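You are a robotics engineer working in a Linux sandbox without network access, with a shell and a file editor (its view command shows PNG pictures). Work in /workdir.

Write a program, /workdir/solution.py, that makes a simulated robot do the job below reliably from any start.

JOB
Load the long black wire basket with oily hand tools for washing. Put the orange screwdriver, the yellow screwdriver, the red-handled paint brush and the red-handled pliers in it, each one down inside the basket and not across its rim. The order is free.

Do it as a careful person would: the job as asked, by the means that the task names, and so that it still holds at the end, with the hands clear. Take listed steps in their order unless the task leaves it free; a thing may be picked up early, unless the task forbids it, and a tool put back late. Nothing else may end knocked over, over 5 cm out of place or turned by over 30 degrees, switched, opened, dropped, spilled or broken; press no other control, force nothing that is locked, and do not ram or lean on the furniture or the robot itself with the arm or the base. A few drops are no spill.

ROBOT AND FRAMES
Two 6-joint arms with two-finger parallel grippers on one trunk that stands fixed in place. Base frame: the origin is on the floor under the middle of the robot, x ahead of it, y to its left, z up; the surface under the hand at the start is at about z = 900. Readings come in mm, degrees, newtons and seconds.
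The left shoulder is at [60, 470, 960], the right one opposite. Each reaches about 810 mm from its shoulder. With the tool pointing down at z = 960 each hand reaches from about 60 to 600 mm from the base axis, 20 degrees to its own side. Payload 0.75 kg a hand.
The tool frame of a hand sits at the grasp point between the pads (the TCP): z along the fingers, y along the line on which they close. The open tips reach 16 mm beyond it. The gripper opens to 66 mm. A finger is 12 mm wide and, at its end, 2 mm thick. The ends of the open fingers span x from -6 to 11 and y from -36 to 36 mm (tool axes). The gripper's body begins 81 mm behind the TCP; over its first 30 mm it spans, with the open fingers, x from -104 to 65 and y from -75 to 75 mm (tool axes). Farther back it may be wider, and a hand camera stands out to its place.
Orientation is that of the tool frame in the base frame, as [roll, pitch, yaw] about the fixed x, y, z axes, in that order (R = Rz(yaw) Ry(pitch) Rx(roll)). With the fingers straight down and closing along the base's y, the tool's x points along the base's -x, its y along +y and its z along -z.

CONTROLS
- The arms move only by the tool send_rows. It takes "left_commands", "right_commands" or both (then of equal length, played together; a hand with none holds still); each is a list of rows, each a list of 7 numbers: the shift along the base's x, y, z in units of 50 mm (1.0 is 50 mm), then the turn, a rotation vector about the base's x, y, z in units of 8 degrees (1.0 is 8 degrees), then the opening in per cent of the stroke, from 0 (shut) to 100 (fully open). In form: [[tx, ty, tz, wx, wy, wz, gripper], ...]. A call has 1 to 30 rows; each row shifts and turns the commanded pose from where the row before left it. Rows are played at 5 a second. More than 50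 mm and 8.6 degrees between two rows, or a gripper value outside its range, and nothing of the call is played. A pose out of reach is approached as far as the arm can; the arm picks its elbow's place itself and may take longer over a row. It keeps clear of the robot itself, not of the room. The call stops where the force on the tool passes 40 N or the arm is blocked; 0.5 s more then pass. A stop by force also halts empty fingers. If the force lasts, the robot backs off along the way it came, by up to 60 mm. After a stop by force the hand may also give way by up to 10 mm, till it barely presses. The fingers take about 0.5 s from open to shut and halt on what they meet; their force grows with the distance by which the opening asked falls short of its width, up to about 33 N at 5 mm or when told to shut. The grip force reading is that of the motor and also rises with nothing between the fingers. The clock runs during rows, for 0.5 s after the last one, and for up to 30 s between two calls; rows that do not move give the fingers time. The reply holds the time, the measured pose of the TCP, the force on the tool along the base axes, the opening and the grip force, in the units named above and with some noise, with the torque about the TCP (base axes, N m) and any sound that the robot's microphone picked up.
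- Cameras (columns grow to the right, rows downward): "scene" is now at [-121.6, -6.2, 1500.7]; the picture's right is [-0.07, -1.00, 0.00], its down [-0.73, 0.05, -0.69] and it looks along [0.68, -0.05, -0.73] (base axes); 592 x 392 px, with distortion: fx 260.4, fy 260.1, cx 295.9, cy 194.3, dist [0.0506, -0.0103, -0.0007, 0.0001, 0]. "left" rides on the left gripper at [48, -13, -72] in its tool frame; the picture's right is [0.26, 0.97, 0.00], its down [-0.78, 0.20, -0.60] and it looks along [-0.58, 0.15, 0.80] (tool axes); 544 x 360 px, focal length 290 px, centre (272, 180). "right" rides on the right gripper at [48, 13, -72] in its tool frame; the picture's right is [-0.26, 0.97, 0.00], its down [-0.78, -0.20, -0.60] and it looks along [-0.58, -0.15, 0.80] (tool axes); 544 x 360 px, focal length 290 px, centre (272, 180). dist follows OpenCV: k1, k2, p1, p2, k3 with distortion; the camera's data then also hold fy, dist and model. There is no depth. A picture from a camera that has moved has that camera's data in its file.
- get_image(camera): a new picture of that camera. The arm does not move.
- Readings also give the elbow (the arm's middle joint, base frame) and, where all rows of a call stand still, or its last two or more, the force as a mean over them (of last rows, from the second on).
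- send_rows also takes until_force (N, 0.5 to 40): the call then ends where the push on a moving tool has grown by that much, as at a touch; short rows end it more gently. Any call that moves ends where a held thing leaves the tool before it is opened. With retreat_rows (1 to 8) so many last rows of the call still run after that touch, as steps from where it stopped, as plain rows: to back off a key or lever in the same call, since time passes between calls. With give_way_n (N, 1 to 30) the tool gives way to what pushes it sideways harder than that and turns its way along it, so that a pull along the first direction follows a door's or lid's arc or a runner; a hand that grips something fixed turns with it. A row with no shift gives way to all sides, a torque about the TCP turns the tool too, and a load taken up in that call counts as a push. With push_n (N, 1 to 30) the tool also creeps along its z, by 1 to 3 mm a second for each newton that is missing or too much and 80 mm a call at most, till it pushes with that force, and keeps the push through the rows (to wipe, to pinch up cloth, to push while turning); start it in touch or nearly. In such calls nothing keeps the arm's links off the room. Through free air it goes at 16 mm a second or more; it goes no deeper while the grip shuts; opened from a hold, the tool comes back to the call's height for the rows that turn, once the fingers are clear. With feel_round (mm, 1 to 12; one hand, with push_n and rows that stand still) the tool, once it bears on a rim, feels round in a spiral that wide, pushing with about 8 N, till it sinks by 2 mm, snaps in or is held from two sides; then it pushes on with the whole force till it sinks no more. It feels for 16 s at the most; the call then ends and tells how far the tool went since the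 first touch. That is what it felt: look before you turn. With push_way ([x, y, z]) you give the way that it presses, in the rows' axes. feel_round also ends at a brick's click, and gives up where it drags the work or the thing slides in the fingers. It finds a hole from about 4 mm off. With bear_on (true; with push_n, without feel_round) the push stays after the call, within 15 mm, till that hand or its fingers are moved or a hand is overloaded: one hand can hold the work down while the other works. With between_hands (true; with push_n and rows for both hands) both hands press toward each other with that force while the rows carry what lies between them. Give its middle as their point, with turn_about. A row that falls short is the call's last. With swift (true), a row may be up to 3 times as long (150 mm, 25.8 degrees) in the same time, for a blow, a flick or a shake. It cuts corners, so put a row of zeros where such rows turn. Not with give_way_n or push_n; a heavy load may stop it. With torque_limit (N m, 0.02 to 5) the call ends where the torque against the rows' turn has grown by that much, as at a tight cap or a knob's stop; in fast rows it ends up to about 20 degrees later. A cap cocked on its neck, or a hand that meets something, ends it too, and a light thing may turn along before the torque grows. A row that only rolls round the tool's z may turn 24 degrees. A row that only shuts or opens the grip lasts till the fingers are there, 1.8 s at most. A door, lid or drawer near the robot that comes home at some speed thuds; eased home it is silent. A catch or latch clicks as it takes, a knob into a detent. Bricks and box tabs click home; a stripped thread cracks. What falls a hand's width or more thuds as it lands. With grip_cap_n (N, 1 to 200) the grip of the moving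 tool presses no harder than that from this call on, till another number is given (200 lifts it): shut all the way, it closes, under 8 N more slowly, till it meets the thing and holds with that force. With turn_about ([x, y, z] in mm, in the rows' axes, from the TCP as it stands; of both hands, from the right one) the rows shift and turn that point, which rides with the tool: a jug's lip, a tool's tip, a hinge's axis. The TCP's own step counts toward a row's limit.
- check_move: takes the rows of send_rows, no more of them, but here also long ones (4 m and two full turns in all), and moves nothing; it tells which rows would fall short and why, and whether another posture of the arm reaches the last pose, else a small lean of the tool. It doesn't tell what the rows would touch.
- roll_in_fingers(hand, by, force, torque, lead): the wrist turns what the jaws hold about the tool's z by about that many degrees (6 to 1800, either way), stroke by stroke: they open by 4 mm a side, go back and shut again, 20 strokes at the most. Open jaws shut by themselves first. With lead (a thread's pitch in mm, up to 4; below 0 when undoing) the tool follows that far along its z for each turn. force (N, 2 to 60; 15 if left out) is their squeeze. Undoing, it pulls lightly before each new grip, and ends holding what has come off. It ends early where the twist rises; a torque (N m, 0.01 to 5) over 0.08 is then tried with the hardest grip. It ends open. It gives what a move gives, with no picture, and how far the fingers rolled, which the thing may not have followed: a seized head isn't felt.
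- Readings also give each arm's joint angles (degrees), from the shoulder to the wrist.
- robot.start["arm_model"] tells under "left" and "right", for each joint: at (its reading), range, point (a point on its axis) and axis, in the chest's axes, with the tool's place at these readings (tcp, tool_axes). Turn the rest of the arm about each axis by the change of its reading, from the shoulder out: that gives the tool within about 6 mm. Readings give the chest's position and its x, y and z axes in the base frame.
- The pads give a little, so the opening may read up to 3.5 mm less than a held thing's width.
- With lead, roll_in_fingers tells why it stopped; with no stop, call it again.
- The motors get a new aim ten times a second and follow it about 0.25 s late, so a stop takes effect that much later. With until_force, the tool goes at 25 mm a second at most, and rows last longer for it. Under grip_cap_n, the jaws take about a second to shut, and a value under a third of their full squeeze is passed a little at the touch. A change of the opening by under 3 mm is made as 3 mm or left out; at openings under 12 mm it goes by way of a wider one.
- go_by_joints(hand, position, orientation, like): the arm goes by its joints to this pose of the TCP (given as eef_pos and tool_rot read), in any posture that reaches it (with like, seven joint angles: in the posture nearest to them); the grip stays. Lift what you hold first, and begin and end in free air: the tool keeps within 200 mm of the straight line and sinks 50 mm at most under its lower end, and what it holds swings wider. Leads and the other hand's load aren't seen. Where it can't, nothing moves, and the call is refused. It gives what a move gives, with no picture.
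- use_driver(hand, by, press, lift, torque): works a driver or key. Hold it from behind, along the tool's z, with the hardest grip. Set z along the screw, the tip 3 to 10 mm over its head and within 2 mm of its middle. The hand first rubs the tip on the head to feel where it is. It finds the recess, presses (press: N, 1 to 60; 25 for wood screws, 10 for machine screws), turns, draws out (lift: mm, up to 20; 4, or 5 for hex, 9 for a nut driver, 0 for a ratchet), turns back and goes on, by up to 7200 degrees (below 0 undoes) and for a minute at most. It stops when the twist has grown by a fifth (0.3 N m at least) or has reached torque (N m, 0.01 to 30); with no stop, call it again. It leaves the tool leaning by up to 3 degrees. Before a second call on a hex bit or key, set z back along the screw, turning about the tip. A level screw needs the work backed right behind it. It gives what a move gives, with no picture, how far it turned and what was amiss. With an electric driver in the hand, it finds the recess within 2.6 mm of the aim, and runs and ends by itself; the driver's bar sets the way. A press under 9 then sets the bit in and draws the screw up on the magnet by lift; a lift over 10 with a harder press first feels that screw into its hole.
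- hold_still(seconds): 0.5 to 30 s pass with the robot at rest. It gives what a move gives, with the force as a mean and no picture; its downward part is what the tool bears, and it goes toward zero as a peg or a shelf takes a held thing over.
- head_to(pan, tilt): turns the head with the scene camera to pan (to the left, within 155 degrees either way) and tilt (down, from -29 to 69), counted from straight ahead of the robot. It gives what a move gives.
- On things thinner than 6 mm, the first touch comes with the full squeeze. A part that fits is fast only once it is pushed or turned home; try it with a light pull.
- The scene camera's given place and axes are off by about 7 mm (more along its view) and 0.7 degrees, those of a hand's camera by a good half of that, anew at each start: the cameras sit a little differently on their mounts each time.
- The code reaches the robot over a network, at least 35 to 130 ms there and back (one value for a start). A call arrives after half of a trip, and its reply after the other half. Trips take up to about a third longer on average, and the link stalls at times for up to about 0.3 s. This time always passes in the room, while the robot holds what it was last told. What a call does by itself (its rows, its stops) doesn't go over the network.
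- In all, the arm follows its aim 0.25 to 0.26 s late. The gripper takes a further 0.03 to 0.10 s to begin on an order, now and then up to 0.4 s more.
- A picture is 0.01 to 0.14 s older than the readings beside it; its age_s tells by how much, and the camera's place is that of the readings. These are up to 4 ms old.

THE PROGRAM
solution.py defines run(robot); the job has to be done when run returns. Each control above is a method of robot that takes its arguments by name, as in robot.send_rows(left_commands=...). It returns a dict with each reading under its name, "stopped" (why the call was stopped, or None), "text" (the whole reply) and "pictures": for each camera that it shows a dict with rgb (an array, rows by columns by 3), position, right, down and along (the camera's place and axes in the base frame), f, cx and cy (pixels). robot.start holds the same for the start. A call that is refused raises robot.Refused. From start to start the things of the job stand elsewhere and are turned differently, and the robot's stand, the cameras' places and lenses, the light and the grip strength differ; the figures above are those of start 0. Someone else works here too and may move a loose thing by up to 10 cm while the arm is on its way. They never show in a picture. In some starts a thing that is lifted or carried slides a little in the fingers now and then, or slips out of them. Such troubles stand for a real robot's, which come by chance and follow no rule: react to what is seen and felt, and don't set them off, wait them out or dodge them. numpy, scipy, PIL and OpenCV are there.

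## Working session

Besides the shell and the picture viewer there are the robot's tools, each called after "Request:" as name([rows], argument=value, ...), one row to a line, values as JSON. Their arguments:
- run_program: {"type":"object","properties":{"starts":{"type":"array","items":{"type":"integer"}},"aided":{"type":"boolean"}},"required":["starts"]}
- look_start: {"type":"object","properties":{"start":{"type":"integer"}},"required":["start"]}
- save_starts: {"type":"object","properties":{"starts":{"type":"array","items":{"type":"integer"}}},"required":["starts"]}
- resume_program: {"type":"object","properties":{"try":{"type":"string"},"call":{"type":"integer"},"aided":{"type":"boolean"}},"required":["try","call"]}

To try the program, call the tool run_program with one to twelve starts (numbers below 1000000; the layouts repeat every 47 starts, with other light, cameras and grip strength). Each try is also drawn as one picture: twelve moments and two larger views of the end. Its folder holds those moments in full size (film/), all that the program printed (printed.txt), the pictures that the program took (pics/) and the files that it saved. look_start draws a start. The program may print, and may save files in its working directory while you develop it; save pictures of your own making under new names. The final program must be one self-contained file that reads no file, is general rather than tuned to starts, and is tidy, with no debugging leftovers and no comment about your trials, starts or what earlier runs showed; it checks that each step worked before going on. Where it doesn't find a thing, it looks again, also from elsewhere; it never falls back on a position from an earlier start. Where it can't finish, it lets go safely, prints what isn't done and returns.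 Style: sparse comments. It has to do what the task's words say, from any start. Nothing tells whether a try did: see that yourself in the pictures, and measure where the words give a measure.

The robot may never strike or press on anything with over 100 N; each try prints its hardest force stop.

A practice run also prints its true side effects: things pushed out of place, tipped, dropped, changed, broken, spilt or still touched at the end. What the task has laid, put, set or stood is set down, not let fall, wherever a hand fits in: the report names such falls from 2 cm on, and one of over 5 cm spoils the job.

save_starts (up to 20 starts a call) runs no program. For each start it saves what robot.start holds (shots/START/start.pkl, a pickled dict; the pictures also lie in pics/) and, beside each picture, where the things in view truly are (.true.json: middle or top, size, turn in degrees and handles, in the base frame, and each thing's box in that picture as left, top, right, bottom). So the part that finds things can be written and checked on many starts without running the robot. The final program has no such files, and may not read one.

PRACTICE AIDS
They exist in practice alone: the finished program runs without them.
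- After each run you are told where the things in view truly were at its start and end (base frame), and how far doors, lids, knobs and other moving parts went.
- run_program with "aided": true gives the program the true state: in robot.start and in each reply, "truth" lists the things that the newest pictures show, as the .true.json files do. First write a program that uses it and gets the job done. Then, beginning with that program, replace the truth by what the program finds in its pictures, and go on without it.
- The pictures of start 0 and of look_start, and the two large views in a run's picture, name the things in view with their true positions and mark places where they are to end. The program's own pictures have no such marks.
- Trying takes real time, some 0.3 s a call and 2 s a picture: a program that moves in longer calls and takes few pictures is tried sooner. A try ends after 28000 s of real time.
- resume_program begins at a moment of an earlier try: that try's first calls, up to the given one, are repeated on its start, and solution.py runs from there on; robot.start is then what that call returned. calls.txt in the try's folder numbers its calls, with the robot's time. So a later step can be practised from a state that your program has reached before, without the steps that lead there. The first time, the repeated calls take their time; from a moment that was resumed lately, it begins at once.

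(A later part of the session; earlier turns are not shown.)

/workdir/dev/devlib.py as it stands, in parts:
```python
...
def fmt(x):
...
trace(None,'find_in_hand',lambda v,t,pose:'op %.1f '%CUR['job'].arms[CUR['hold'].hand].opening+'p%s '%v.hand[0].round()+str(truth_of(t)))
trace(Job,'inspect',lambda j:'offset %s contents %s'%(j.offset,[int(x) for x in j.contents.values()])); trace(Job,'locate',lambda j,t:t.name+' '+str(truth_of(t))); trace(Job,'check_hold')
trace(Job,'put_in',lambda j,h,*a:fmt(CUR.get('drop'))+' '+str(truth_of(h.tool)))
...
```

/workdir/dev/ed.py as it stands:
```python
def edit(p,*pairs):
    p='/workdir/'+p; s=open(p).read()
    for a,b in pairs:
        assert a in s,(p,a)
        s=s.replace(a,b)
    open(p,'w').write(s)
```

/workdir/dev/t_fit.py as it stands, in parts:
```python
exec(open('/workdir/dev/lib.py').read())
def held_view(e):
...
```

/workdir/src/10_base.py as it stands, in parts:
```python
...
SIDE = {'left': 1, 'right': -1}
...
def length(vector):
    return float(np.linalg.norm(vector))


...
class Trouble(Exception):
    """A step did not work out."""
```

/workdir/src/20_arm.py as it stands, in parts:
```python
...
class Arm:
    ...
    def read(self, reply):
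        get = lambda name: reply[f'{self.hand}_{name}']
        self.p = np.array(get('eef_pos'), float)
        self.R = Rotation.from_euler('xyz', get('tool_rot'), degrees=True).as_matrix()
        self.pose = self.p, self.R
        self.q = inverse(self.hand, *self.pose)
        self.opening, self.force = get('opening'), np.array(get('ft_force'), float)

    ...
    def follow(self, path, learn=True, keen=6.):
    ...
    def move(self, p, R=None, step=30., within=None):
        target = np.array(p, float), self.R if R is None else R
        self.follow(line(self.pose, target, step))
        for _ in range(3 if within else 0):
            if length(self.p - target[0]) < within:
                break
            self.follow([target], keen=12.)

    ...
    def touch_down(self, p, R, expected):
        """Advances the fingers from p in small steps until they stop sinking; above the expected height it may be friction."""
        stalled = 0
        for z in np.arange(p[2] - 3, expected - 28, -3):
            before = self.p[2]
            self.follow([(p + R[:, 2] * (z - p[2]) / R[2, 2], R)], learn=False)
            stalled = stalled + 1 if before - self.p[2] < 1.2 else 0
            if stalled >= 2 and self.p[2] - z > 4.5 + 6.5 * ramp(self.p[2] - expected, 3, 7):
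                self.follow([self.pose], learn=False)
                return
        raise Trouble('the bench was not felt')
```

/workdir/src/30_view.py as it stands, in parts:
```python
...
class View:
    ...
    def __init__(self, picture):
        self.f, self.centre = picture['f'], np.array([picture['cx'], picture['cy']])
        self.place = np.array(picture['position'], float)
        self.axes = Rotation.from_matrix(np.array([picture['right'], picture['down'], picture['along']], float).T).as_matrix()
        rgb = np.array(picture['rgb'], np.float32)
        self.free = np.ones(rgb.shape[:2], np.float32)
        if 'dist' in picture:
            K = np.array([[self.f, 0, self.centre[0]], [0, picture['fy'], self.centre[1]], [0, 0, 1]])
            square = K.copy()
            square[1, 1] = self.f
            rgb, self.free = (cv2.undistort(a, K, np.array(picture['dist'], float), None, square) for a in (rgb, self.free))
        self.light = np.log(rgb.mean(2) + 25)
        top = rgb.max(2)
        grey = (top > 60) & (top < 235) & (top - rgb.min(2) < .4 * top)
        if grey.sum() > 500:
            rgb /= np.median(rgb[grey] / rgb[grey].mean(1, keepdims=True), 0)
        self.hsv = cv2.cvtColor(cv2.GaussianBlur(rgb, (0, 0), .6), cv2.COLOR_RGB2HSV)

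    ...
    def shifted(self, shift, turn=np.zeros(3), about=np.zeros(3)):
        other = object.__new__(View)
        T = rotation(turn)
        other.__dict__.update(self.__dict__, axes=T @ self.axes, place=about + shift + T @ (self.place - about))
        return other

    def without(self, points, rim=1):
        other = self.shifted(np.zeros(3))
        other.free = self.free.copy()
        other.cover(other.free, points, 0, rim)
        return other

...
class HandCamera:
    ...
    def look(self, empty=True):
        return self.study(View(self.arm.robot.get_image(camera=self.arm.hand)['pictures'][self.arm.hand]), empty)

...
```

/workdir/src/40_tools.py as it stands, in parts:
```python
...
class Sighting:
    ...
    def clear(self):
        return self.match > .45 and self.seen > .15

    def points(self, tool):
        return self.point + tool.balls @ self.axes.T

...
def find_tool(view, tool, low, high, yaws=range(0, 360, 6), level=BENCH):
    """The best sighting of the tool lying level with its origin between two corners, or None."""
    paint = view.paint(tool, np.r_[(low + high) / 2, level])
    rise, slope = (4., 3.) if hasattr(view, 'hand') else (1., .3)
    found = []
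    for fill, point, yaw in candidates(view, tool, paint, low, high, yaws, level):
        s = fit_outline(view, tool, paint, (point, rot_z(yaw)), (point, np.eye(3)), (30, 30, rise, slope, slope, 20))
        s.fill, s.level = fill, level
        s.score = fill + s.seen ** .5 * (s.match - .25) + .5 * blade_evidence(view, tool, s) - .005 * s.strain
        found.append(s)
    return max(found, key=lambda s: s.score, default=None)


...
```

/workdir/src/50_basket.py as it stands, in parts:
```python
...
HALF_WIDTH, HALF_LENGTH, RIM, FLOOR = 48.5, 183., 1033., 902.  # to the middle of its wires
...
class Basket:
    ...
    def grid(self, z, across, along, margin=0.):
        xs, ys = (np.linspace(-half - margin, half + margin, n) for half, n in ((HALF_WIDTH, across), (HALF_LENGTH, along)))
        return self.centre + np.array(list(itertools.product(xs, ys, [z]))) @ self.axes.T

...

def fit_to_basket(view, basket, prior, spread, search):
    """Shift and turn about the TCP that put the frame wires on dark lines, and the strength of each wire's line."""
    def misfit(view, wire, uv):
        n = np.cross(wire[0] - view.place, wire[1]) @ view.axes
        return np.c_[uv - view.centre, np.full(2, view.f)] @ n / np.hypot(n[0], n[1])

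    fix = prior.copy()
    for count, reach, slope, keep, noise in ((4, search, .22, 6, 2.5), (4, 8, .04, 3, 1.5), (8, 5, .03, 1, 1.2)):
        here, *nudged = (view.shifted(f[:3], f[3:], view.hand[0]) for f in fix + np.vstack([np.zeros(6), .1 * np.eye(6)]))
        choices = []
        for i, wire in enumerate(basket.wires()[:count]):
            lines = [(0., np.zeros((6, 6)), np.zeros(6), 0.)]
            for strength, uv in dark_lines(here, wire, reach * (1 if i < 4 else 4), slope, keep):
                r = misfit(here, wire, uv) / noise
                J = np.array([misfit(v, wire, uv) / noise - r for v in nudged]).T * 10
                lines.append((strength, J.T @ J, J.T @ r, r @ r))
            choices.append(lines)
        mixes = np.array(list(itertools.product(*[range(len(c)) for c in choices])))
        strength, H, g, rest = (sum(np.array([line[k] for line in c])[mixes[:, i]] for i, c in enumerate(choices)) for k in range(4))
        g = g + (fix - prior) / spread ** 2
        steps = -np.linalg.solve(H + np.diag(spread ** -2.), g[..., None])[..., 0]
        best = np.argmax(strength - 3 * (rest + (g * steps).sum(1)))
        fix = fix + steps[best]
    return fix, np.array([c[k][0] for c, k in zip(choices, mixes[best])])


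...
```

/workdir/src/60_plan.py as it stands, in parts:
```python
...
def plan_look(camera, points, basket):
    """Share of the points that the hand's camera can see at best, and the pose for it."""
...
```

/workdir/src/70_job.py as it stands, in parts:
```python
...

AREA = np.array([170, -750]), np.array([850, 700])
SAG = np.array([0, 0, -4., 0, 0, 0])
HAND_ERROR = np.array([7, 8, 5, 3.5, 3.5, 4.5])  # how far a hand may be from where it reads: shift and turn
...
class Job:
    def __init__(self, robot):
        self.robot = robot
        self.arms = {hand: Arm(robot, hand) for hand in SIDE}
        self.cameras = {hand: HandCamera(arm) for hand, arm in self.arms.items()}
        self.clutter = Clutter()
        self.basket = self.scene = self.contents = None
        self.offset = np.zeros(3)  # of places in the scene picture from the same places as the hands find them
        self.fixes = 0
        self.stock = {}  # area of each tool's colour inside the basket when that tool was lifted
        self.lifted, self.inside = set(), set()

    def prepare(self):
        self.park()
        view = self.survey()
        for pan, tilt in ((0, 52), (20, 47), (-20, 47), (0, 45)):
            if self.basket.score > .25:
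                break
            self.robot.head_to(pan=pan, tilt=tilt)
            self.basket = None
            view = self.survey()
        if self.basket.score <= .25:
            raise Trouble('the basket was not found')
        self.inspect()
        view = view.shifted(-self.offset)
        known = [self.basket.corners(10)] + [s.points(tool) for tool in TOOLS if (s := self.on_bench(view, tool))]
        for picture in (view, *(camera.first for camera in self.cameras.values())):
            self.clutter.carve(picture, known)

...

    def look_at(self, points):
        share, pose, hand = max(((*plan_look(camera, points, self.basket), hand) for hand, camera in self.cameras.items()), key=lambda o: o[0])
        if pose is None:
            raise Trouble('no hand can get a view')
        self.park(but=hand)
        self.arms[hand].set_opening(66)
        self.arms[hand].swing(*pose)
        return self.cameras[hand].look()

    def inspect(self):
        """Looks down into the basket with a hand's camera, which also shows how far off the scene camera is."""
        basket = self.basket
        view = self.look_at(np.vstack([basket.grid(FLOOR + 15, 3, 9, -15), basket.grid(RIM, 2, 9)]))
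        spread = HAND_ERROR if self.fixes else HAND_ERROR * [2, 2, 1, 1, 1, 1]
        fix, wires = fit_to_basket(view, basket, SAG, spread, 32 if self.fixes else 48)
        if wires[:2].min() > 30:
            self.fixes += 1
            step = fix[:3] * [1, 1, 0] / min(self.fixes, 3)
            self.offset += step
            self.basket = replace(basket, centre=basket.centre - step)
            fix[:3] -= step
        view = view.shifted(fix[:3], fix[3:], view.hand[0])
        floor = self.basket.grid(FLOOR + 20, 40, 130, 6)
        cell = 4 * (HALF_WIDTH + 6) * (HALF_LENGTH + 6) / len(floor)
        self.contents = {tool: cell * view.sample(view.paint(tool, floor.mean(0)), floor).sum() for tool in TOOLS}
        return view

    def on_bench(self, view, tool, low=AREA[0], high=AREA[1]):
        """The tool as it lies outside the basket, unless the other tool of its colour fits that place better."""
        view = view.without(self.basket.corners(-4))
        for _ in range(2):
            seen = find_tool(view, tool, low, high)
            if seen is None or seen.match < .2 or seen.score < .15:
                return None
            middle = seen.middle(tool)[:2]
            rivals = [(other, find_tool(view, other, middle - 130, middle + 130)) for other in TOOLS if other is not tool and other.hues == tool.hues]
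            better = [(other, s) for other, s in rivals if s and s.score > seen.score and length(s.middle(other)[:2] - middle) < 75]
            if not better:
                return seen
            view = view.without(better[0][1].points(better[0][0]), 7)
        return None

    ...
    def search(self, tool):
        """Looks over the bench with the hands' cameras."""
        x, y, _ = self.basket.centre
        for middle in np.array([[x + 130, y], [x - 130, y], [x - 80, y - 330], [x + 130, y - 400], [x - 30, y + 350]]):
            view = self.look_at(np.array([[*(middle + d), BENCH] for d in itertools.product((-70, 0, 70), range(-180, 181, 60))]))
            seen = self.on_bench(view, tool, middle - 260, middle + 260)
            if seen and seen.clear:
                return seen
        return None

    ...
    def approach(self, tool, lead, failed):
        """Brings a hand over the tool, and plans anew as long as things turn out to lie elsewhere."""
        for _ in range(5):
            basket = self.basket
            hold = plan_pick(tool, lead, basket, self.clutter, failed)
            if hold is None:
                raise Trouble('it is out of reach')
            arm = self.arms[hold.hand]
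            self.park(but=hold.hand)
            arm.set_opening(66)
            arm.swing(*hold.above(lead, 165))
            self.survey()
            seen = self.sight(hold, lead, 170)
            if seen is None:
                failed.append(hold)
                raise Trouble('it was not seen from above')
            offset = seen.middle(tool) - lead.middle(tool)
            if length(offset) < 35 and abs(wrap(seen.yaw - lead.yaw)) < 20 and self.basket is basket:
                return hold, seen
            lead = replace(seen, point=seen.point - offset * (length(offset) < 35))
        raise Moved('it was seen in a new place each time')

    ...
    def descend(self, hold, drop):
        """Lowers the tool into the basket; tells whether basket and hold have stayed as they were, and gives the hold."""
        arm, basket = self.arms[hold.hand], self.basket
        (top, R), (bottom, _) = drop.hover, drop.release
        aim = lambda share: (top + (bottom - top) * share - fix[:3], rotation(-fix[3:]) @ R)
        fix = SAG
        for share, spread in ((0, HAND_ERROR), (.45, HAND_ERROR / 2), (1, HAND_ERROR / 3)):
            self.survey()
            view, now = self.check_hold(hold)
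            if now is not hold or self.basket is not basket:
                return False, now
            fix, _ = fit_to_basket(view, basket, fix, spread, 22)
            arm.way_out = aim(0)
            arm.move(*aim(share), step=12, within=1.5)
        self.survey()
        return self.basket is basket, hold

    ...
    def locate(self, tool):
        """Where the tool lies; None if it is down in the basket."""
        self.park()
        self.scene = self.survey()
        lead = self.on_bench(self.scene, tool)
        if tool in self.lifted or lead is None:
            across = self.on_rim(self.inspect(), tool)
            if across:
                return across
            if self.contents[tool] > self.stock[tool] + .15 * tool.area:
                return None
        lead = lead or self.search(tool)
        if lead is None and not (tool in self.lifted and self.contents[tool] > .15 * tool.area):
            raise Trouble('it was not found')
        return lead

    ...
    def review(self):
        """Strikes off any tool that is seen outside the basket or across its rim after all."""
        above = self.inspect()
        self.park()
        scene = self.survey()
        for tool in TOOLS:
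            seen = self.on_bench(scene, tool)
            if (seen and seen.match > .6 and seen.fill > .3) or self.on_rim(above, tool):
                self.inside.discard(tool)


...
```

View /workdir/pics/z.png

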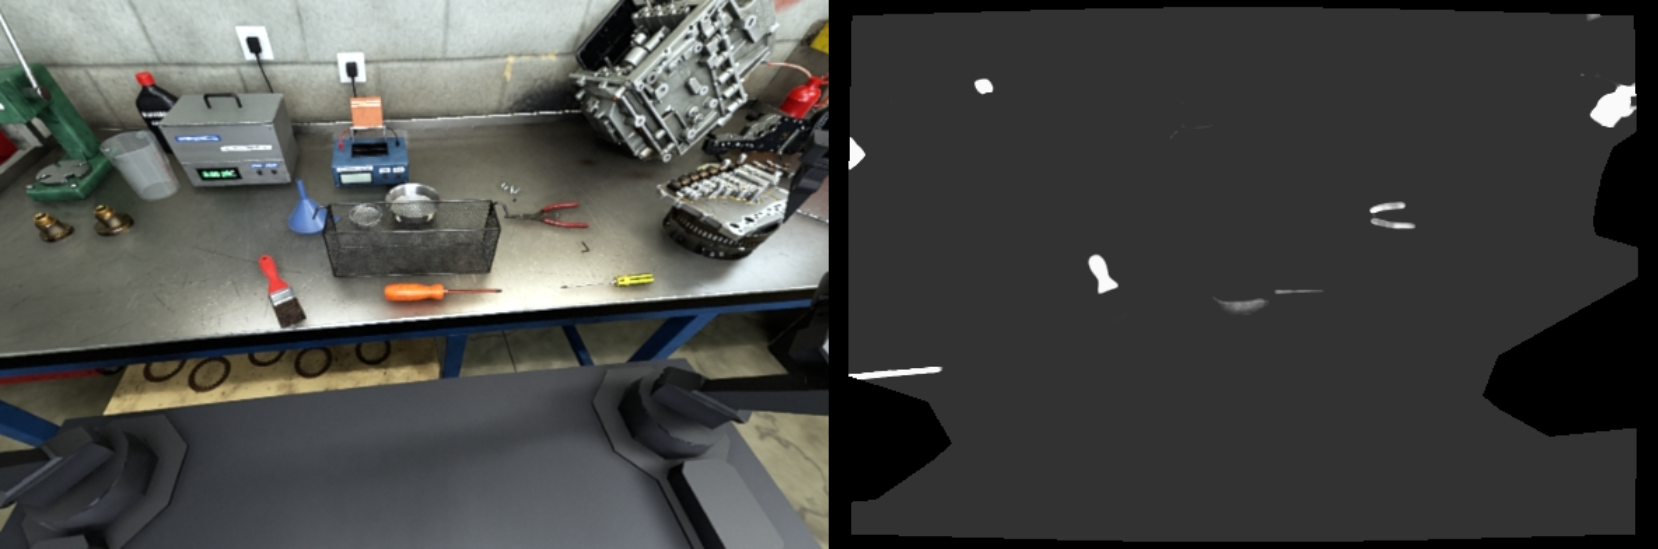

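```bash
cd /workdir && python3 - <<'E'
import sys,re; sys.path.insert(0,'/workdir/dev'); from ed import edit
edit('src/50_basket.py',
("""            lines = [(0., np.zeros((6, 6)), np.zeros(6), 0.)]
""","""            lines = [(0., np.zeros((6, 6)), np.zeros(6), 0., None)]
"""),
("                lines.append((strength, J.T @ J, J.T @ r, r @ r))\n","                lines.append((strength, J.T @ J, J.T @ r, r @ r, uv))\n"),
("""        g = g + (fix - prior) / spread ** 2
""","""        for rim in (0, 1):
            twice = np.array([[same_line(a[4], b[4]) for b in choices[rim + 2]] for a in choices[rim]])
            strength[twice[mixes[:, rim], mixes[:, rim + 2]]] = -np.inf
        g = g + (fix - prior) / spread ** 2
"""),
('''def fit_to_basket(''','''def same_line(a, b):
    if a is None or b is None:
        return False
    normal = (a[1] - a[0])[::-1] * [1, -1]
    return abs((b - a[0]).mean(0) @ normal) < 6 * length(normal)


def fit_to_basket('''))
edit('src/20_arm.py',
("""            before = self.p[2]
            self.follow([(p + R[:, 2] * (z - p[2]) / R[2, 2], R)], learn=False)
            stalled = stalled + 1 if before - self.p[2] < 1.2 else 0
""","""            before = self.pose
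            try:
                self.follow([(p + R[:, 2] * (z - p[2]) / R[2, 2], R)], learn=False)
            except Trouble:
                if before[0][2] > expected + 10:
                    raise
                return self.move(*before, step=6)
            stalled = stalled + 1 if before[0][2] - self.p[2] < 1.2 else 0
"""),
("""                self.follow([self.pose], learn=False)
                return
""","""                return self.follow([self.pose], learn=False)
"""))
edit('src/70_job.py',
("AREA = np.array([170, -750]), np.array([850, 700])","AREA = np.array([215, -720]), np.array([850, 600])"),
("""        self.fixes = 0
""","""        self.errors = {}  # of each hand over the basket: shift and turn from where it reads to where it is
        self.mirages = []  # leads from the scene picture where a hand's camera found nothing
"""),
("""        self.inspect()
        view = view.shifted(-self.offset)
""","""        for hand in sorted(SIDE, key=lambda hand: -SIDE[hand] * self.basket.centre[1]):
            self.inspect([hand])
            self.share_offset()
        view = view.shifted(-self.offset)
"""),
("""    def look_at(self, points):
        share, pose, hand = max(((*plan_look(camera, points, self.basket), hand) for hand, camera in self.cameras.items()), key=lambda o: o[0])
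""","""    def look_at(self, points, hands=SIDE):
        _, pose, hand = max(((*plan_look(self.cameras[hand], points, self.basket), hand) for hand in hands), key=lambda option: option[0])
"""),
("        return self.cameras[hand].look()\n","        return hand, self.cameras[hand].look()\n"),
("            view = self.look_at(np.array([[*(middle","            _, view = self.look_at(np.array([[*(middle"),
("""        fix = SAG
        for share, spread in ((0, HAND_ERROR), (.45, HAND_ERROR / 2), (1, HAND_ERROR / 3)):
""","""        fix = prior = self.errors.get(hold.hand, SAG) * [1, 1, 1, 0, 0, 1]
        for share in (0, .45, 1):
"""),
("""            fix, _ = fit_to_basket(view, basket, fix, spread, 22)
""","""            found, wires = fit_to_basket(view, basket, prior, HAND_ERROR * .7, 16)
            if wires[:2].min() > 40 and length(found[:3] - prior[:3]) < 15:
                fix = found
"""),
("""        for _ in range(2):
            seen = find_tool(view, tool, low, high)
            if seen is None or seen.match < .2 or seen.score < .15:
                return None
            middle = seen.middle(tool)[:2]
""","""        for _ in range(4):
            seen = find_tool(view, tool, low, high)
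            if seen is None or seen.match < .2 or seen.score < .15:
                return None
            middle = seen.middle(tool)[:2]
            if view.hand is None and any(length(middle - place) < 30 for kind, place in self.mirages if kind is tool):
                view = view.without(seen.points(tool), 7)
                continue
"""),
("""                failed.append(hold)
                raise Trouble('it was not seen from above')""","""                failed.append(hold)
                self.mirages.append((tool, lead.middle(tool)[:2]))
                raise Trouble('it was not seen from above')"""),
("""            raise Trouble('it was not found')""","""            self.mirages.clear()
            raise Trouble('it was not found')"""),
("(seen and seen.match > .6 and seen.fill > .3)","(seen and seen.seen > .7 and seen.match > .6 and seen.fill > .3)"))
s=open('src/70_job.py').read()
a=s.index('    def inspect('); b=s.index('        floor = self.basket.grid(FLOOR + 20')
s=s[:a]+'''    def inspect(self, hands=SIDE):
        """Looks down into the basket. A hand's first look shows its own error, later ones how the basket has shifted."""
        basket = self.basket
        hand, view = self.look_at(np.vstack([basket.grid(FLOOR + 15, 3, 9, -15), basket.grid(RIM, 2, 9)]), hands)
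        doubt = 1 if self.errors else 2
        error = self.errors.get(hand, SAG)
        fix, wires = fit_to_basket(view, basket, error, HAND_ERROR * [doubt, doubt, 1, 1, 1, 1], 16 + 16 * doubt)
        if wires[:2].min() > 30:
            change = .6 * (fix - self.errors.setdefault(hand, fix))
            self.basket = replace(basket, centre=basket.centre - change[:3] * [1, 1, 0], yaw=basket.yaw - change[5])
            error = fix - change * [1, 1, 0, 0, 0, 1]
        view = view.shifted(error[:3], error[3:], view.hand[0])
'''+s[b:]
s=s.replace('''    def on_bench(''','''    def share_offset(self):
        """Takes the error that the hands have in common as the scene camera's."""
        if self.errors:
            common = np.mean(list(self.errors.values()), 0) * [1, 1, 0, 0, 0, 0]
            self.errors = {hand: error - common for hand, error in self.errors.items()}
            self.offset += common[:3]
            self.basket = replace(self.basket, centre=self.basket.centre - common[:3])

    def on_bench(''',1)
open('src/70_job.py','w').write(s)
edit('src/30_view.py',("        self.free = np.ones(rgb.shape[:2], np.float32)\n","        self.free = np.ones(rgb.shape[:2], np.float32)\n        self.hand = None  # the pose of the hand that carries the camera\n"))
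edit('src/40_tools.py',("(4., 3.) if hasattr(view, 'hand') else (1., .3)","(4., 3.) if view.hand else (1., .3)"))
edit('dev/devlib.py',("lambda j:'offset %s contents %s'%(j.offset,","lambda j,*a:fmt(j.basket)+' offset %s contents %s'%(j.offset,"))
E
python3 dev/t_fit.py 020_start72 '(50,56,203,207,302,6)' 020_start53 '(106,112,6)'; ./mk.sh src/*.py dev/devlib.py dev/e_margin.py
```

```text
6 [453.5  39.    0. ] 3.45 [-8.3  7.  -0.9 -2.3  0.1  4.8] [197.7 153.5   0.  101.5  53.1 114.4  48.2   0. ] [ 423.7  237.7 1145.6] [ 407.4  302.1 1206.1]
50 [462.2  31.7   0. ] 3.45 [ 5.8  1.7 -4.1 -2.3  2.4  3.9] [204.1   0.   99.6   0.    0.   21.7   0.   25.2] [ 462.1   85.3 1178.8] [ 448.6   91.2 1267.5]
56 [462.2  31.7   0. ] 3.45 [10.2 -5.3  1.1 -0.8  3.1  3.4] [178.   41.8  42.4   0.    0.   30.8   0.    0. ] [ 481.8   85.3 1184.6] [ 478.9   91.8 1274.2]
203 [463.8  30.6   0. ] 3.45 [ 5.7 -1.3 -5.2 -2.   1.7  3.7] [185.5   0.   55.1   0.    0.    0.    0.    8.9] [ 462.3   71.  1171.1] [ 446.    79.6 1259. ]
207 [463.8  30.6   0. ] 3.45 [ 0.6 -2.1 -4.5 -0.8  0.   3.7] [206.6   0.    0.    0.    0.   20.2   0.    0. ] [ 475.6   75.7 1177.6] [ 473.3   83.4 1267.1]
302 [469.4  32.1   0. ] 3.45 [17.7  0.4 -8.6 -2.   0.3  1.6] [203.7   0.  145.6   0.   22.3   0.    0.    0. ] [ 487.2  -81.2 1123. ] [ 471.1  -90.6 1208.1]
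6 [494.5 -82.    0. ] 2.25 [10.1 -8.4 -5.1  0.8  0.6  3.3] [190.8 180.8   0.  170.4 104.3  43.3   0.   33. ] [ 460.5 -280.4 1185.5] [ 438.8 -336.6 1247.3]
106 [485.1 -72.9   0. ] 2.25 [-14.8  -0.8  -3.   -0.3  -5.    0.9] [78.4  0.  77.3  0.   0.   0.   0.   0. ] [ 484.5  -34.2 1127.9] [ 469.4   -9.  1208.7]
112 [485.1 -72.9   0. ] 2.25 [-8.1 -0.4 -2.7 -0.4  1.4  1.1] [140.9   0.    7.9   0.    0.    0.    0.    0. ] [ 495.6  -33.8 1126.3] [ 488.7   -8.9 1208.2]
```

Request:
run_program(starts=[1], aided=true)

```text
start 1: the program ran to its end; ended at 657 s after 534 calls; force stops 0; side effects: none; picture: runs/022_start1/film.png
truly, at the start (base frame, mm): orange screwdriver middle [337.0, -116.0, 920.0], turned -95.0 degrees; mesh basket top [454.0, -58.0, 905.0], turned -94.0 degrees; yellow screwdriver middle [331.0, -480.0, 913.0], turned 92.0 degrees; paint brush middle [390.0, 245.0, 908.0], turned -154.0 degrees; ring pliers middle [566.0, -434.0, 906.0], turned -21.0 degrees; hex key middle [454.0, -484.0, 902.0], turned -175.0 degrees; shift solenoid middle [522.0, -710.0, 1011.0], turned -158.0 degrees; shift solenoid middle [536.0, -742.0, 1011.0], turned -158.0 degrees; pliers handle middle [606.0, -464.0, 906.0], turned to -0.0 degrees (shut 0.0, open 24.0); shift solenoid middle [546.0, -770.0, 1011.0], turned -158.0 degrees; clutch drum middle [471.0, -809.0, 940.0], turned -90.0 degrees; valve body middle [504.0, -825.0, 1010.0], turned -158.0 degrees
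truly, at the end (base frame, mm): orange screwdriver middle [337.0, -116.0, 920.0], turned -95.0 degrees; mesh basket top [454.0, -58.0, 905.0], turned -94.0 degrees; yellow screwdriver middle [322.0, -478.0, 913.0], turned 97.0 degrees; paint brush middle [385.0, 244.0, 908.0], turned -155.0 degrees; ring pliers middle [561.0, -443.0, 906.0], turned -21.0 degrees; hex key middle [454.0, -484.0, 902.0], turned -175.0 degrees; pliers handle middle [601.0, -472.0, 906.0], turned to -0.0 degrees (shut 0.0, open 24.0); clutch drum middle [471.0, -809.0, 940.0], turned -90.0 degrees; valve body middle [504.0, -825.0, 1010.0], turned -158.0 degrees; spacer sleeve middle [659.0, -373.0, 903.0], turned -90.0 degrees; shift solenoid middle [586.0, -888.0, 1011.0], turned -158.0 degrees
truly, parts that move: pliers handle turns from 0 (shut) to 24 (open) degrees: -0 at the start, -0 to 4.6 on the way, -0 at the end; bath start key slides from 0 (shut) to 2 (open) mm: -0 at the start, -0 to -0 on the way, -0 at the end; bath heat key slides from 0 (shut) to 2 (open) mm: -0 at the start, -0 to -0 on the way, -0 at the end; pump hub bush slides from 0 (shut) to 15 (open) mm: 0 at the start, 0 to 0 on the way, 0 at the end
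pliers (-57, 30.5, -25, 13) H(right pli t-0 l0 - WEAK) op 0.0 25:0/934 25:0/935 25:0/936 16:0/936 16:0/937 19:0/899
pliers (-46, 25, -28, 13) H(right pli t-0 l0 - WEAK) op 12.7 24:0/928 25:0/929 25:1/930 16:0/931 16:0/931 12:1/932 10:2/930 8:19/894
pliers (-38, 20.5, -30, 13) H(right pli t-0 l0 - WEAK) op 13.3 26:2/921 25:2/922 25:2/923 16:2/923 15:2/924 13:2/924 11:3/922 8:5/918 7:6/917 5:12/903 6:13/902
pliers (-28, 14.5, -30, 12) H(right pli t-0 l0 - WEAK) op 13.0 25:1/923 25:1/924 25:1/925 16:1/927 16:1/927 13:3/922 10:11/904 8:15/896
pliers (-46, -25, 28, 13) H(right pli t-0 l0 + WEAK) op 12.0 25:1/940 25:1/940 25:1/940 16:1/940 16:1/940 13:20/893
pliers (-46, 25, -28, 13) trouble stopped in row 4 (right hand): the held thing left the tool; the commanded pose is now the measured one
paint brush (0, 0, 0, 22) H(left pai t-0 l0 - WEAK) op 22.3 25:2/942 25:3/943 25:3/943 16:3/943 16:3/943 13:3/944 10:3/944 8:3/941 8:4/938 5:20/895
paint brush (10, 0, 0, 24) H(left pai t-0 l0 - WEAK) op 26.4 25:1/942 25:1/943 25:1/943 15:1/944 14:1/944 12:1/944 11:1/944 8:2/943 8:2/943 3:23/895
paint brush (70, 0, 0, 45) H(left pai t-0 l0 + WEAK) op 51.0 25:0/938 25:0/939 25:0/939 16:1/940 16:1/940 13:1/941 10:1/941 8:1/942 7:1/942 5:1/942 6:1/942 3:19/896
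yellow screwdriver (0, 0, 0, 20) H(right yel t-0 l0 - WEAK) op 16.6 25:2/941 25:2/941 25:2/942 16:2/942 16:2/942 13:2/943 10:2/943 8:2/943 8:2/943 5:3/944 6:3/944 3:3/943
yellow screwdriver (-20, 0, 0, 20) H(right yel t-0 l0 - WEAK) op 20.4 25:3/933 25:3/933 25:3/934 16:4/934 15:4/934 13:3/935 10:3/935 8:3/936 8:3/936 5:3/936 5:3/937 3:3/937
```

```bash
cd /workdir && ls -la . src dev && cat mk.sh && wc -l src/*.py && cat src/10_base.py src/20_arm.py
```

```text
.:
total 112
drwxr-xr-x  8 agent agent  4096 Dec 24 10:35 .
drwxr-xr-x 22 root  root   4096 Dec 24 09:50 ..
drwxr-xr-x  2 agent agent  4096 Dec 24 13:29 dev
-rwxr-xr-x  1 agent agent    48 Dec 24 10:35 mk.sh
drwxr-xr-x  2 agent agent  4096 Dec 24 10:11 pics
drwxr-xr-x 45 agent agent  4096 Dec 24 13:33 runs
-rw-r--r--  1 agent agent   497 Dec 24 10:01 sheet.py
drwxr-xr-x 38 agent agent  4096 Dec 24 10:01 shots
-rw-r--r--  1 agent agent 67218 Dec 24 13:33 solution.py
drwxr-xr-x  2 agent agent  4096 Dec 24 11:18 src
drwxr-xr-x  3 agent agent  4096 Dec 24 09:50 start0
-rw-r--r--  1 agent agent   849 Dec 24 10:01 tab.py

dev:
total 41416
drwxr-xr-x 2 agent agent     4096 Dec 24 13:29 .
drwxr-xr-x 8 agent agent     4096 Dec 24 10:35 ..
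-rwxr-xr-x 1 agent agent      238 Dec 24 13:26 brief.sh
-rw-r--r-- 1 agent agent      966 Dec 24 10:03 common.py
-rw-r--r-- 1 agent agent      453 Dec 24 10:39 data.py
-rw-r--r-- 1 agent agent     3983 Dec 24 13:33 devlib.py
-rw-r--r-- 1 agent agent      726 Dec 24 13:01 e_close.py
-rw-r--r-- 1 agent agent     1411 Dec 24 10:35 e_collect.py
-rw-r--r-- 1 agent agent     1857 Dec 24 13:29 e_margin.py
-rw-r--r-- 1 agent agent     2377 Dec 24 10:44 e_pliers.py
-rw-r--r-- 1 agent agent      643 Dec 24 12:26 e_slip.py
-rw-r--r-- 1 agent agent      158 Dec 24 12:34 ed.py
-rw-r--r-- 1 agent agent     2276 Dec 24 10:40 fit_finger.py
-rw-r--r-- 1 agent agent     1169 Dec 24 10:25 jerr.py
-rw-r--r-- 1 agent agent     1055 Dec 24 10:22 kin.py
-rw-r--r-- 1 agent agent     1873 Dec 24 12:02 lib.py
-rw-r--r-- 1 agent agent      611 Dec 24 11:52 logsheet.py
-rw-r--r-- 1 agent agent      610 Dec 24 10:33 ortho.py
-rw-r--r-- 1 agent agent     2527 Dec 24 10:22 probe_lib.py
-rw-r--r-- 1 agent agent      735 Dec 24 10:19 rect.py
-rw-r--r-- 1 agent agent 42246438 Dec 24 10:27 res.pkl
-rw-r--r-- 1 agent agent      722 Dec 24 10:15 show.py
-rw-r--r-- 1 agent agent      693 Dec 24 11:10 t_busy.py
-rw-r--r-- 1 agent agent      733 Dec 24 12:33 t_carve.py
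-rw-r--r-- 1 agent agent     1606 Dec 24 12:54 t_clutter.py
-rw-r--r-- 1 agent agent     1249 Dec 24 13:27 t_fit.py
-rw-r--r-- 1 agent agent     1632 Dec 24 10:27 t_hand.py
-rw-r--r-- 1 agent agent     1207 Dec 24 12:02 t_held.py
-rw-r--r-- 1 agent agent      430 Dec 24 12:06 t_look.py
-rw-r--r-- 1 agent agent      889 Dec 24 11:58 t_near.py
-rw-r--r-- 1 agent agent      772 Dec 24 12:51 t_opts.py
-rw-r--r-- 1 agent agent     1056 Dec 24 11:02 t_paint.py
-rw-r--r-- 1 agent agent     1267 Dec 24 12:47 t_plan.py
-rw-r--r-- 1 agent agent      858 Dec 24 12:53 t_relay.py
-rw-r--r-- 1 agent agent      698 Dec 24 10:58 t_scene.py
-rw-r--r-- 1 agent agent     1075 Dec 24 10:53 t_tmpl.py
-rw-r--r-- 1 agent agent      876 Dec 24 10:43 t_tools.py
-rw-r--r-- 1 agent agent      538 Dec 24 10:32 tab2.py
-rw-r--r-- 1 agent agent     5593 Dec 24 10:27 vis.py

src:
total 84
drwxr-xr-x 2 agent agent  4096 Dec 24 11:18 .
drwxr-xr-x 8 agent agent  4096 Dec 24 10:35 ..
-rw-r--r-- 1 agent agent  1490 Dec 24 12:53 10_base.py
-rw-r--r-- 1 agent agent  8458 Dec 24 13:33 20_arm.py
-rw-r--r-- 1 agent agent  5587 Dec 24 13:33 30_view.py
-rw-r--r-- 1 agent agent 10540 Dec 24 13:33 40_tools.py
-rw-r--r-- 1 agent agent  9654 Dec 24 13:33 50_basket.py
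-rw-r--r-- 1 agent agent 10056 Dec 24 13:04 60_plan.py
-rw-r--r-- 1 agent agent 15593 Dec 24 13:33 70_job.py
#!/bin/bash
cd /workdir; cat "$@" > solution.py
   57 src/10_base.py
  188 src/20_arm.py
  118 src/30_view.py
  201 src/40_tools.py
  175 src/50_basket.py
  180 src/60_plan.py
  345 src/70_job.py
 1264 total
"""Loads two screwdrivers, a paint brush and a pair of pliers into the wire basket."""
import itertools
from dataclasses import dataclass, replace

import cv2
import numpy as np
from scipy.ndimage import distance_transform_edt
from scipy.spatial.transform import Rotation

# Lengths are in mm, angles in degrees, places in the base frame.
BENCH = 900.
BENCH_EDGE = 290.  # nothing is laid down nearer to the robot than this
TRAVEL = 1072.  # the hand and its load cross the bench above this height
SIDE = {'left': 1, 'right': -1}
UP = np.array([0., 0., 1.])
DOWN = np.diag([-1., 1., -1.])
STAR = np.vstack([np.eye(3), -np.eye(3)])


def rotation(vector):
    return Rotation.from_rotvec(np.radians(vector)).as_matrix()


def turn_between(a, b):
    return np.degrees(Rotation.from_matrix(b @ a.T).as_rotvec())


def rot_x(angle):
    c, s = np.cos(np.radians(angle)), np.sin(np.radians(angle))
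    return np.array([[1, 0, 0], [0, c, -s], [0, s, c]])


def rot_y(angle):
    c, s = np.cos(np.radians(angle)), np.sin(np.radians(angle))
    return np.array([[c, 0, s], [0, 1, 0], [-s, 0, c]])


def rot_z(angle):
    c, s = np.cos(np.radians(angle)), np.sin(np.radians(angle))
    return np.array([[c, -s, 0], [s, c, 0], [0, 0, 1]])


def wrap(angle):
    return (angle + 180) % 360 - 180


def length(vector):
    return float(np.linalg.norm(vector))


def ramp(x, low, high):
    return np.clip((x - low) / (high - low), 0, 1)


class Trouble(Exception):
    """A step did not work out."""


# ---------------------------------------------------------------- arms

UPPER_ARM, FOREARM, WRIST_TO_TCP, CRANK = 305.9, 300., 199.7, 11.31
JOINT_RANGE = np.array([[-100, -70, 2, -120, 12, -165], [100, 68, 170, 120, 122, 165]])


def shoulder(hand):
    return np.array([60., 470. * SIDE[hand], 960.])


def stretch(hand, p, R):
    return np.linalg.norm(p - R[:, 2] * WRIST_TO_TCP - shoulder(hand), axis=-1)


def within_reach(hand, p, R, limit=586):
    """The pose, drawn level toward the shoulder as far as is needed."""
    d = p - R[:, 2] * WRIST_TO_TCP - shoulder(hand)
    room = np.sqrt(max(limit ** 2 - d[2] ** 2, 1))
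    return p - d * [1, 1, 0] * max(0, 1 - room / np.hypot(d[0], d[1])), R


def hand_points(opening):
    """Points along the edges of the gripper and its cameras, in tool axes."""
    y = opening / 2
    edges = ([(-4, y + 2, 16.5), (-24, y + 28, -40), (-24, y + 28, -81), (-20, 75, -81), (27, 75, -81), (32, y + 28, -81), (32, y + 28, -40), (9, y + 2, 16.5)],
             [(35, 34, -66), (65, 34, -66), (65, 34, -100)], [(-30, 21, -96), (-104, 21, -96), (-104, 21, -135)],
             [(30, 30, -130), (30, 30, -200)], [(-30, 30, -140), (-30, 30, -200)])
    half = np.vstack([np.linspace(a, b, int(length(np.subtract(b, a)) / 14) + 2) for edge in edges for a, b in zip(edge, edge[1:])])
    return np.unique(np.vstack([half, half * [1, -1, 1]]), axis=0)


def forward(hand, q):
    s = -SIDE[hand]
    fore = rot_z(s * q[0]) @ rot_y(q[1] + q[2])
    R = fore @ rot_z(s * q[3]) @ rot_y(q[4]) @ rot_z(s * q[5])
    elbow = shoulder(hand) + rot_z(s * q[0]) @ rot_y(q[1] + CRANK)[:, 2] * UPPER_ARM
    return elbow + fore[:, 2] * FOREARM + R[:, 2] * WRIST_TO_TCP, R


def inverse(hand, p, R):
    s = -SIDE[hand]
    d = p - R[:, 2] * WRIST_TO_TCP - shoulder(hand)
    bend = np.arccos(np.clip((d @ d - UPPER_ARM ** 2 - FOREARM ** 2) / (2 * UPPER_ARM * FOREARM), -1, 1))
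    rise = np.arctan2(np.hypot(d[0], d[1]), d[2]) - np.arctan2(FOREARM * np.sin(bend), UPPER_ARM + FOREARM * np.cos(bend))
    heading, rise, bend = np.degrees([np.arctan2(d[1], d[0]), rise, bend])
    M = (rot_z(heading) @ rot_y(rise + bend)).T @ R
    wrist = np.degrees([s * np.arctan2(M[1, 2], M[0, 2]), np.arccos(np.clip(M[2, 2], -1, 1)), s * np.arctan2(M[2, 1], -M[2, 0])])
    return np.array([s * heading, rise - CRANK, bend + CRANK, *wrist])


def reachable(hand, p, R, limit=592):
    if stretch(hand, p, R) > limit:
        return False
    q = inverse(hand, p, R)
    return bool(np.all(q > JOINT_RANGE[0]) and np.all(q < JOINT_RANGE[1]))


def line(a, b, step, turn=6.):
    (p0, R0), (p1, R1) = a, b
    w = turn_between(R0, R1)
    n = max(1, int(np.ceil(max(length(p1 - p0) / step, length(w) / turn))))
    return [(p0 + (p1 - p0) * k / n, rotation(w * k / n) @ R0) for k in range(1, n + 1)]


class Arm:
    """One arm, commanded ahead of its target by the lag that friction leaves in each joint."""

    def __init__(self, robot, hand):
        self.robot, self.hand = robot, hand
        self.lag = np.array([[-.4, 0., -.26, .2, -.2, -.3], [.05, 1.7, 1., .6, .35, .15]])  # turning forward, backward
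        self.grip = 100.
        self.load = np.zeros((0, 3))
        self.way_out = None
        self.read(robot.start)
        self.command = self.pose

    def read(self, reply):
        get = lambda name: reply[f'{self.hand}_{name}']
        self.p = np.array(get('eef_pos'), float)
        self.R = Rotation.from_euler('xyz', get('tool_rot'), degrees=True).as_matrix()
        self.pose = self.p, self.R
        self.q = inverse(self.hand, *self.pose)
        self.opening, self.force = get('opening'), np.array(get('ft_force'), float)

    @property
    def holding(self):
        return len(self.load) > 0 and self.opening > 3.5

    def send(self, poses, **options):
        rows = []
        for pose in poses:
            for p, R in line(self.command, pose, 48, 8.3):
                shift, turn = p - self.command[0], turn_between(self.command[1], R)
                rows.append([*map(float, shift / 50), *map(float, turn / 8), self.grip])
                self.command = p, R
        for i in range(0, len(rows), 30):
            reply = self.robot.send_rows(**{f'{self.hand}_commands': rows[i:i + 30]}, **options)
            self.read(reply)
            if reply['stopped']:
                self.command = self.pose
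                raise Trouble(reply['stopped'])

    def follow(self, path, learn=True, keen=6.):
        q, start = self.q, self.q
        lag = q - inverse(self.hand, *self.command)
        run = np.zeros(6)
        poses = []
        for pose in path:
            step = inverse(self.hand, *pose) - q
            q = q + step
            lag = np.clip(lag - keen * step, *self.lag)
            run = np.where(run * step > 0, run + step, step)
            poses.append(forward(self.hand, q - lag))
        self.send(poses)
        if learn:
            lag = self.q - inverse(self.hand, *self.command)
            moved = (np.abs(run) > 1) | ((self.q - start) * np.sign(run) > .15)
            ahead = np.where(moved & (run > 0), lag, np.minimum(self.lag[0], lag))
            behind = np.where(moved & (run < 0), lag, np.maximum(self.lag[1], lag))
            self.lag = np.array([np.minimum(ahead, behind - .1), behind]).clip(-4, 4)

    def move(self, p, R=None, step=30., within=None):
        target = np.array(p, float), self.R if R is None else R
        self.follow(line(self.pose, target, step))
        for _ in range(3 if within else 0):
            if length(self.p - target[0]) < within:
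                break
            self.follow([target], keen=12.)

    def parts(self):
        """Clouds of points whose hulls hold the hand, the two links and the load."""
        base, wrist = shoulder(self.hand), self.p - self.R[:, 2] * WRIST_TO_TCP
        elbow = base + rot_z(-SIDE[self.hand] * self.q[0]) @ rot_y(self.q[1] + CRANK)[:, 2] * UPPER_ARM
        links = [np.vstack([a + 65 * STAR, b + 65 * STAR]) for a, b in ((base, elbow), (elbow, wrist))]
        return links + [self.p + (points[:, None] + 12 * STAR).reshape(-1, 3) @ self.R.T for points in (hand_points(self.opening), self.load)]

    def lowest(self, p, R):
        return p[2] + (np.vstack([hand_points(self.opening), self.load]) @ R[2]).min()

    def aloft(self, p, R):
        """The pose, raised until the hand and its load are clear of everything on the bench."""
        return within_reach(self.hand, p + UP * max(0, TRAVEL - 4 - self.lowest(p, R)), R, 596)

    def swing(self, p, R):
        """Moves through free air by turning each joint evenly."""
        turns = inverse(self.hand, p, R) - self.q
        at = lambda t: self.aloft(*forward(self.hand, self.q + turns * t))
        coarse = [at(t) for t in np.linspace(0, 1, 21)]
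        need = max(max(length(b[0] - a[0]) / 36, length(turn_between(a[1], b[1])) / 7) for a, b in zip(coarse, coarse[1:]))
        t = np.linspace(0, 1, int(need * 26) + 3)[1:]
        self.follow(line(self.pose, coarse[0], 25) + [at(s) for s in t - np.sin(2 * np.pi * t) / 22])

    def set_opening(self, opening):
        self.grip = float(np.clip(opening / .66, 0, 100))
        self.send([self.command] * 2)

    def let_go(self, opening):
        self.load = self.load[:0]
        self.set_opening(opening)
        self.send([self.command] * 3)

    def back_out(self):
        if self.way_out is not None:
            self.move(*self.way_out, step=15)
            self.way_out = None

    def park(self):
        p, R = np.array([200, 600 * SIDE[self.hand], 1180.]), rot_z(40 * SIDE[self.hand]) @ DOWN
        if length(self.p - p) > 40:
            self.swing(p, R)

    def touch_down(self, p, R, expected):
        """Advances the fingers from p in small steps until they stop sinking; above the expected height it may be friction."""
        stalled = 0
        for z in np.arange(p[2] - 3, expected - 28, -3):
            before = self.pose
            try:
                self.follow([(p + R[:, 2] * (z - p[2]) / R[2, 2], R)], learn=False)
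            except Trouble:
                if before[0][2] > expected + 10:
                    raise
                return self.move(*before, step=6)
            stalled = stalled + 1 if before[0][2] - self.p[2] < 1.2 else 0
            if stalled >= 2 and self.p[2] - z > 4.5 + 6.5 * ramp(self.p[2] - expected, 3, 7):
                return self.follow([self.pose], learn=False)
        raise Trouble('the bench was not felt')
```

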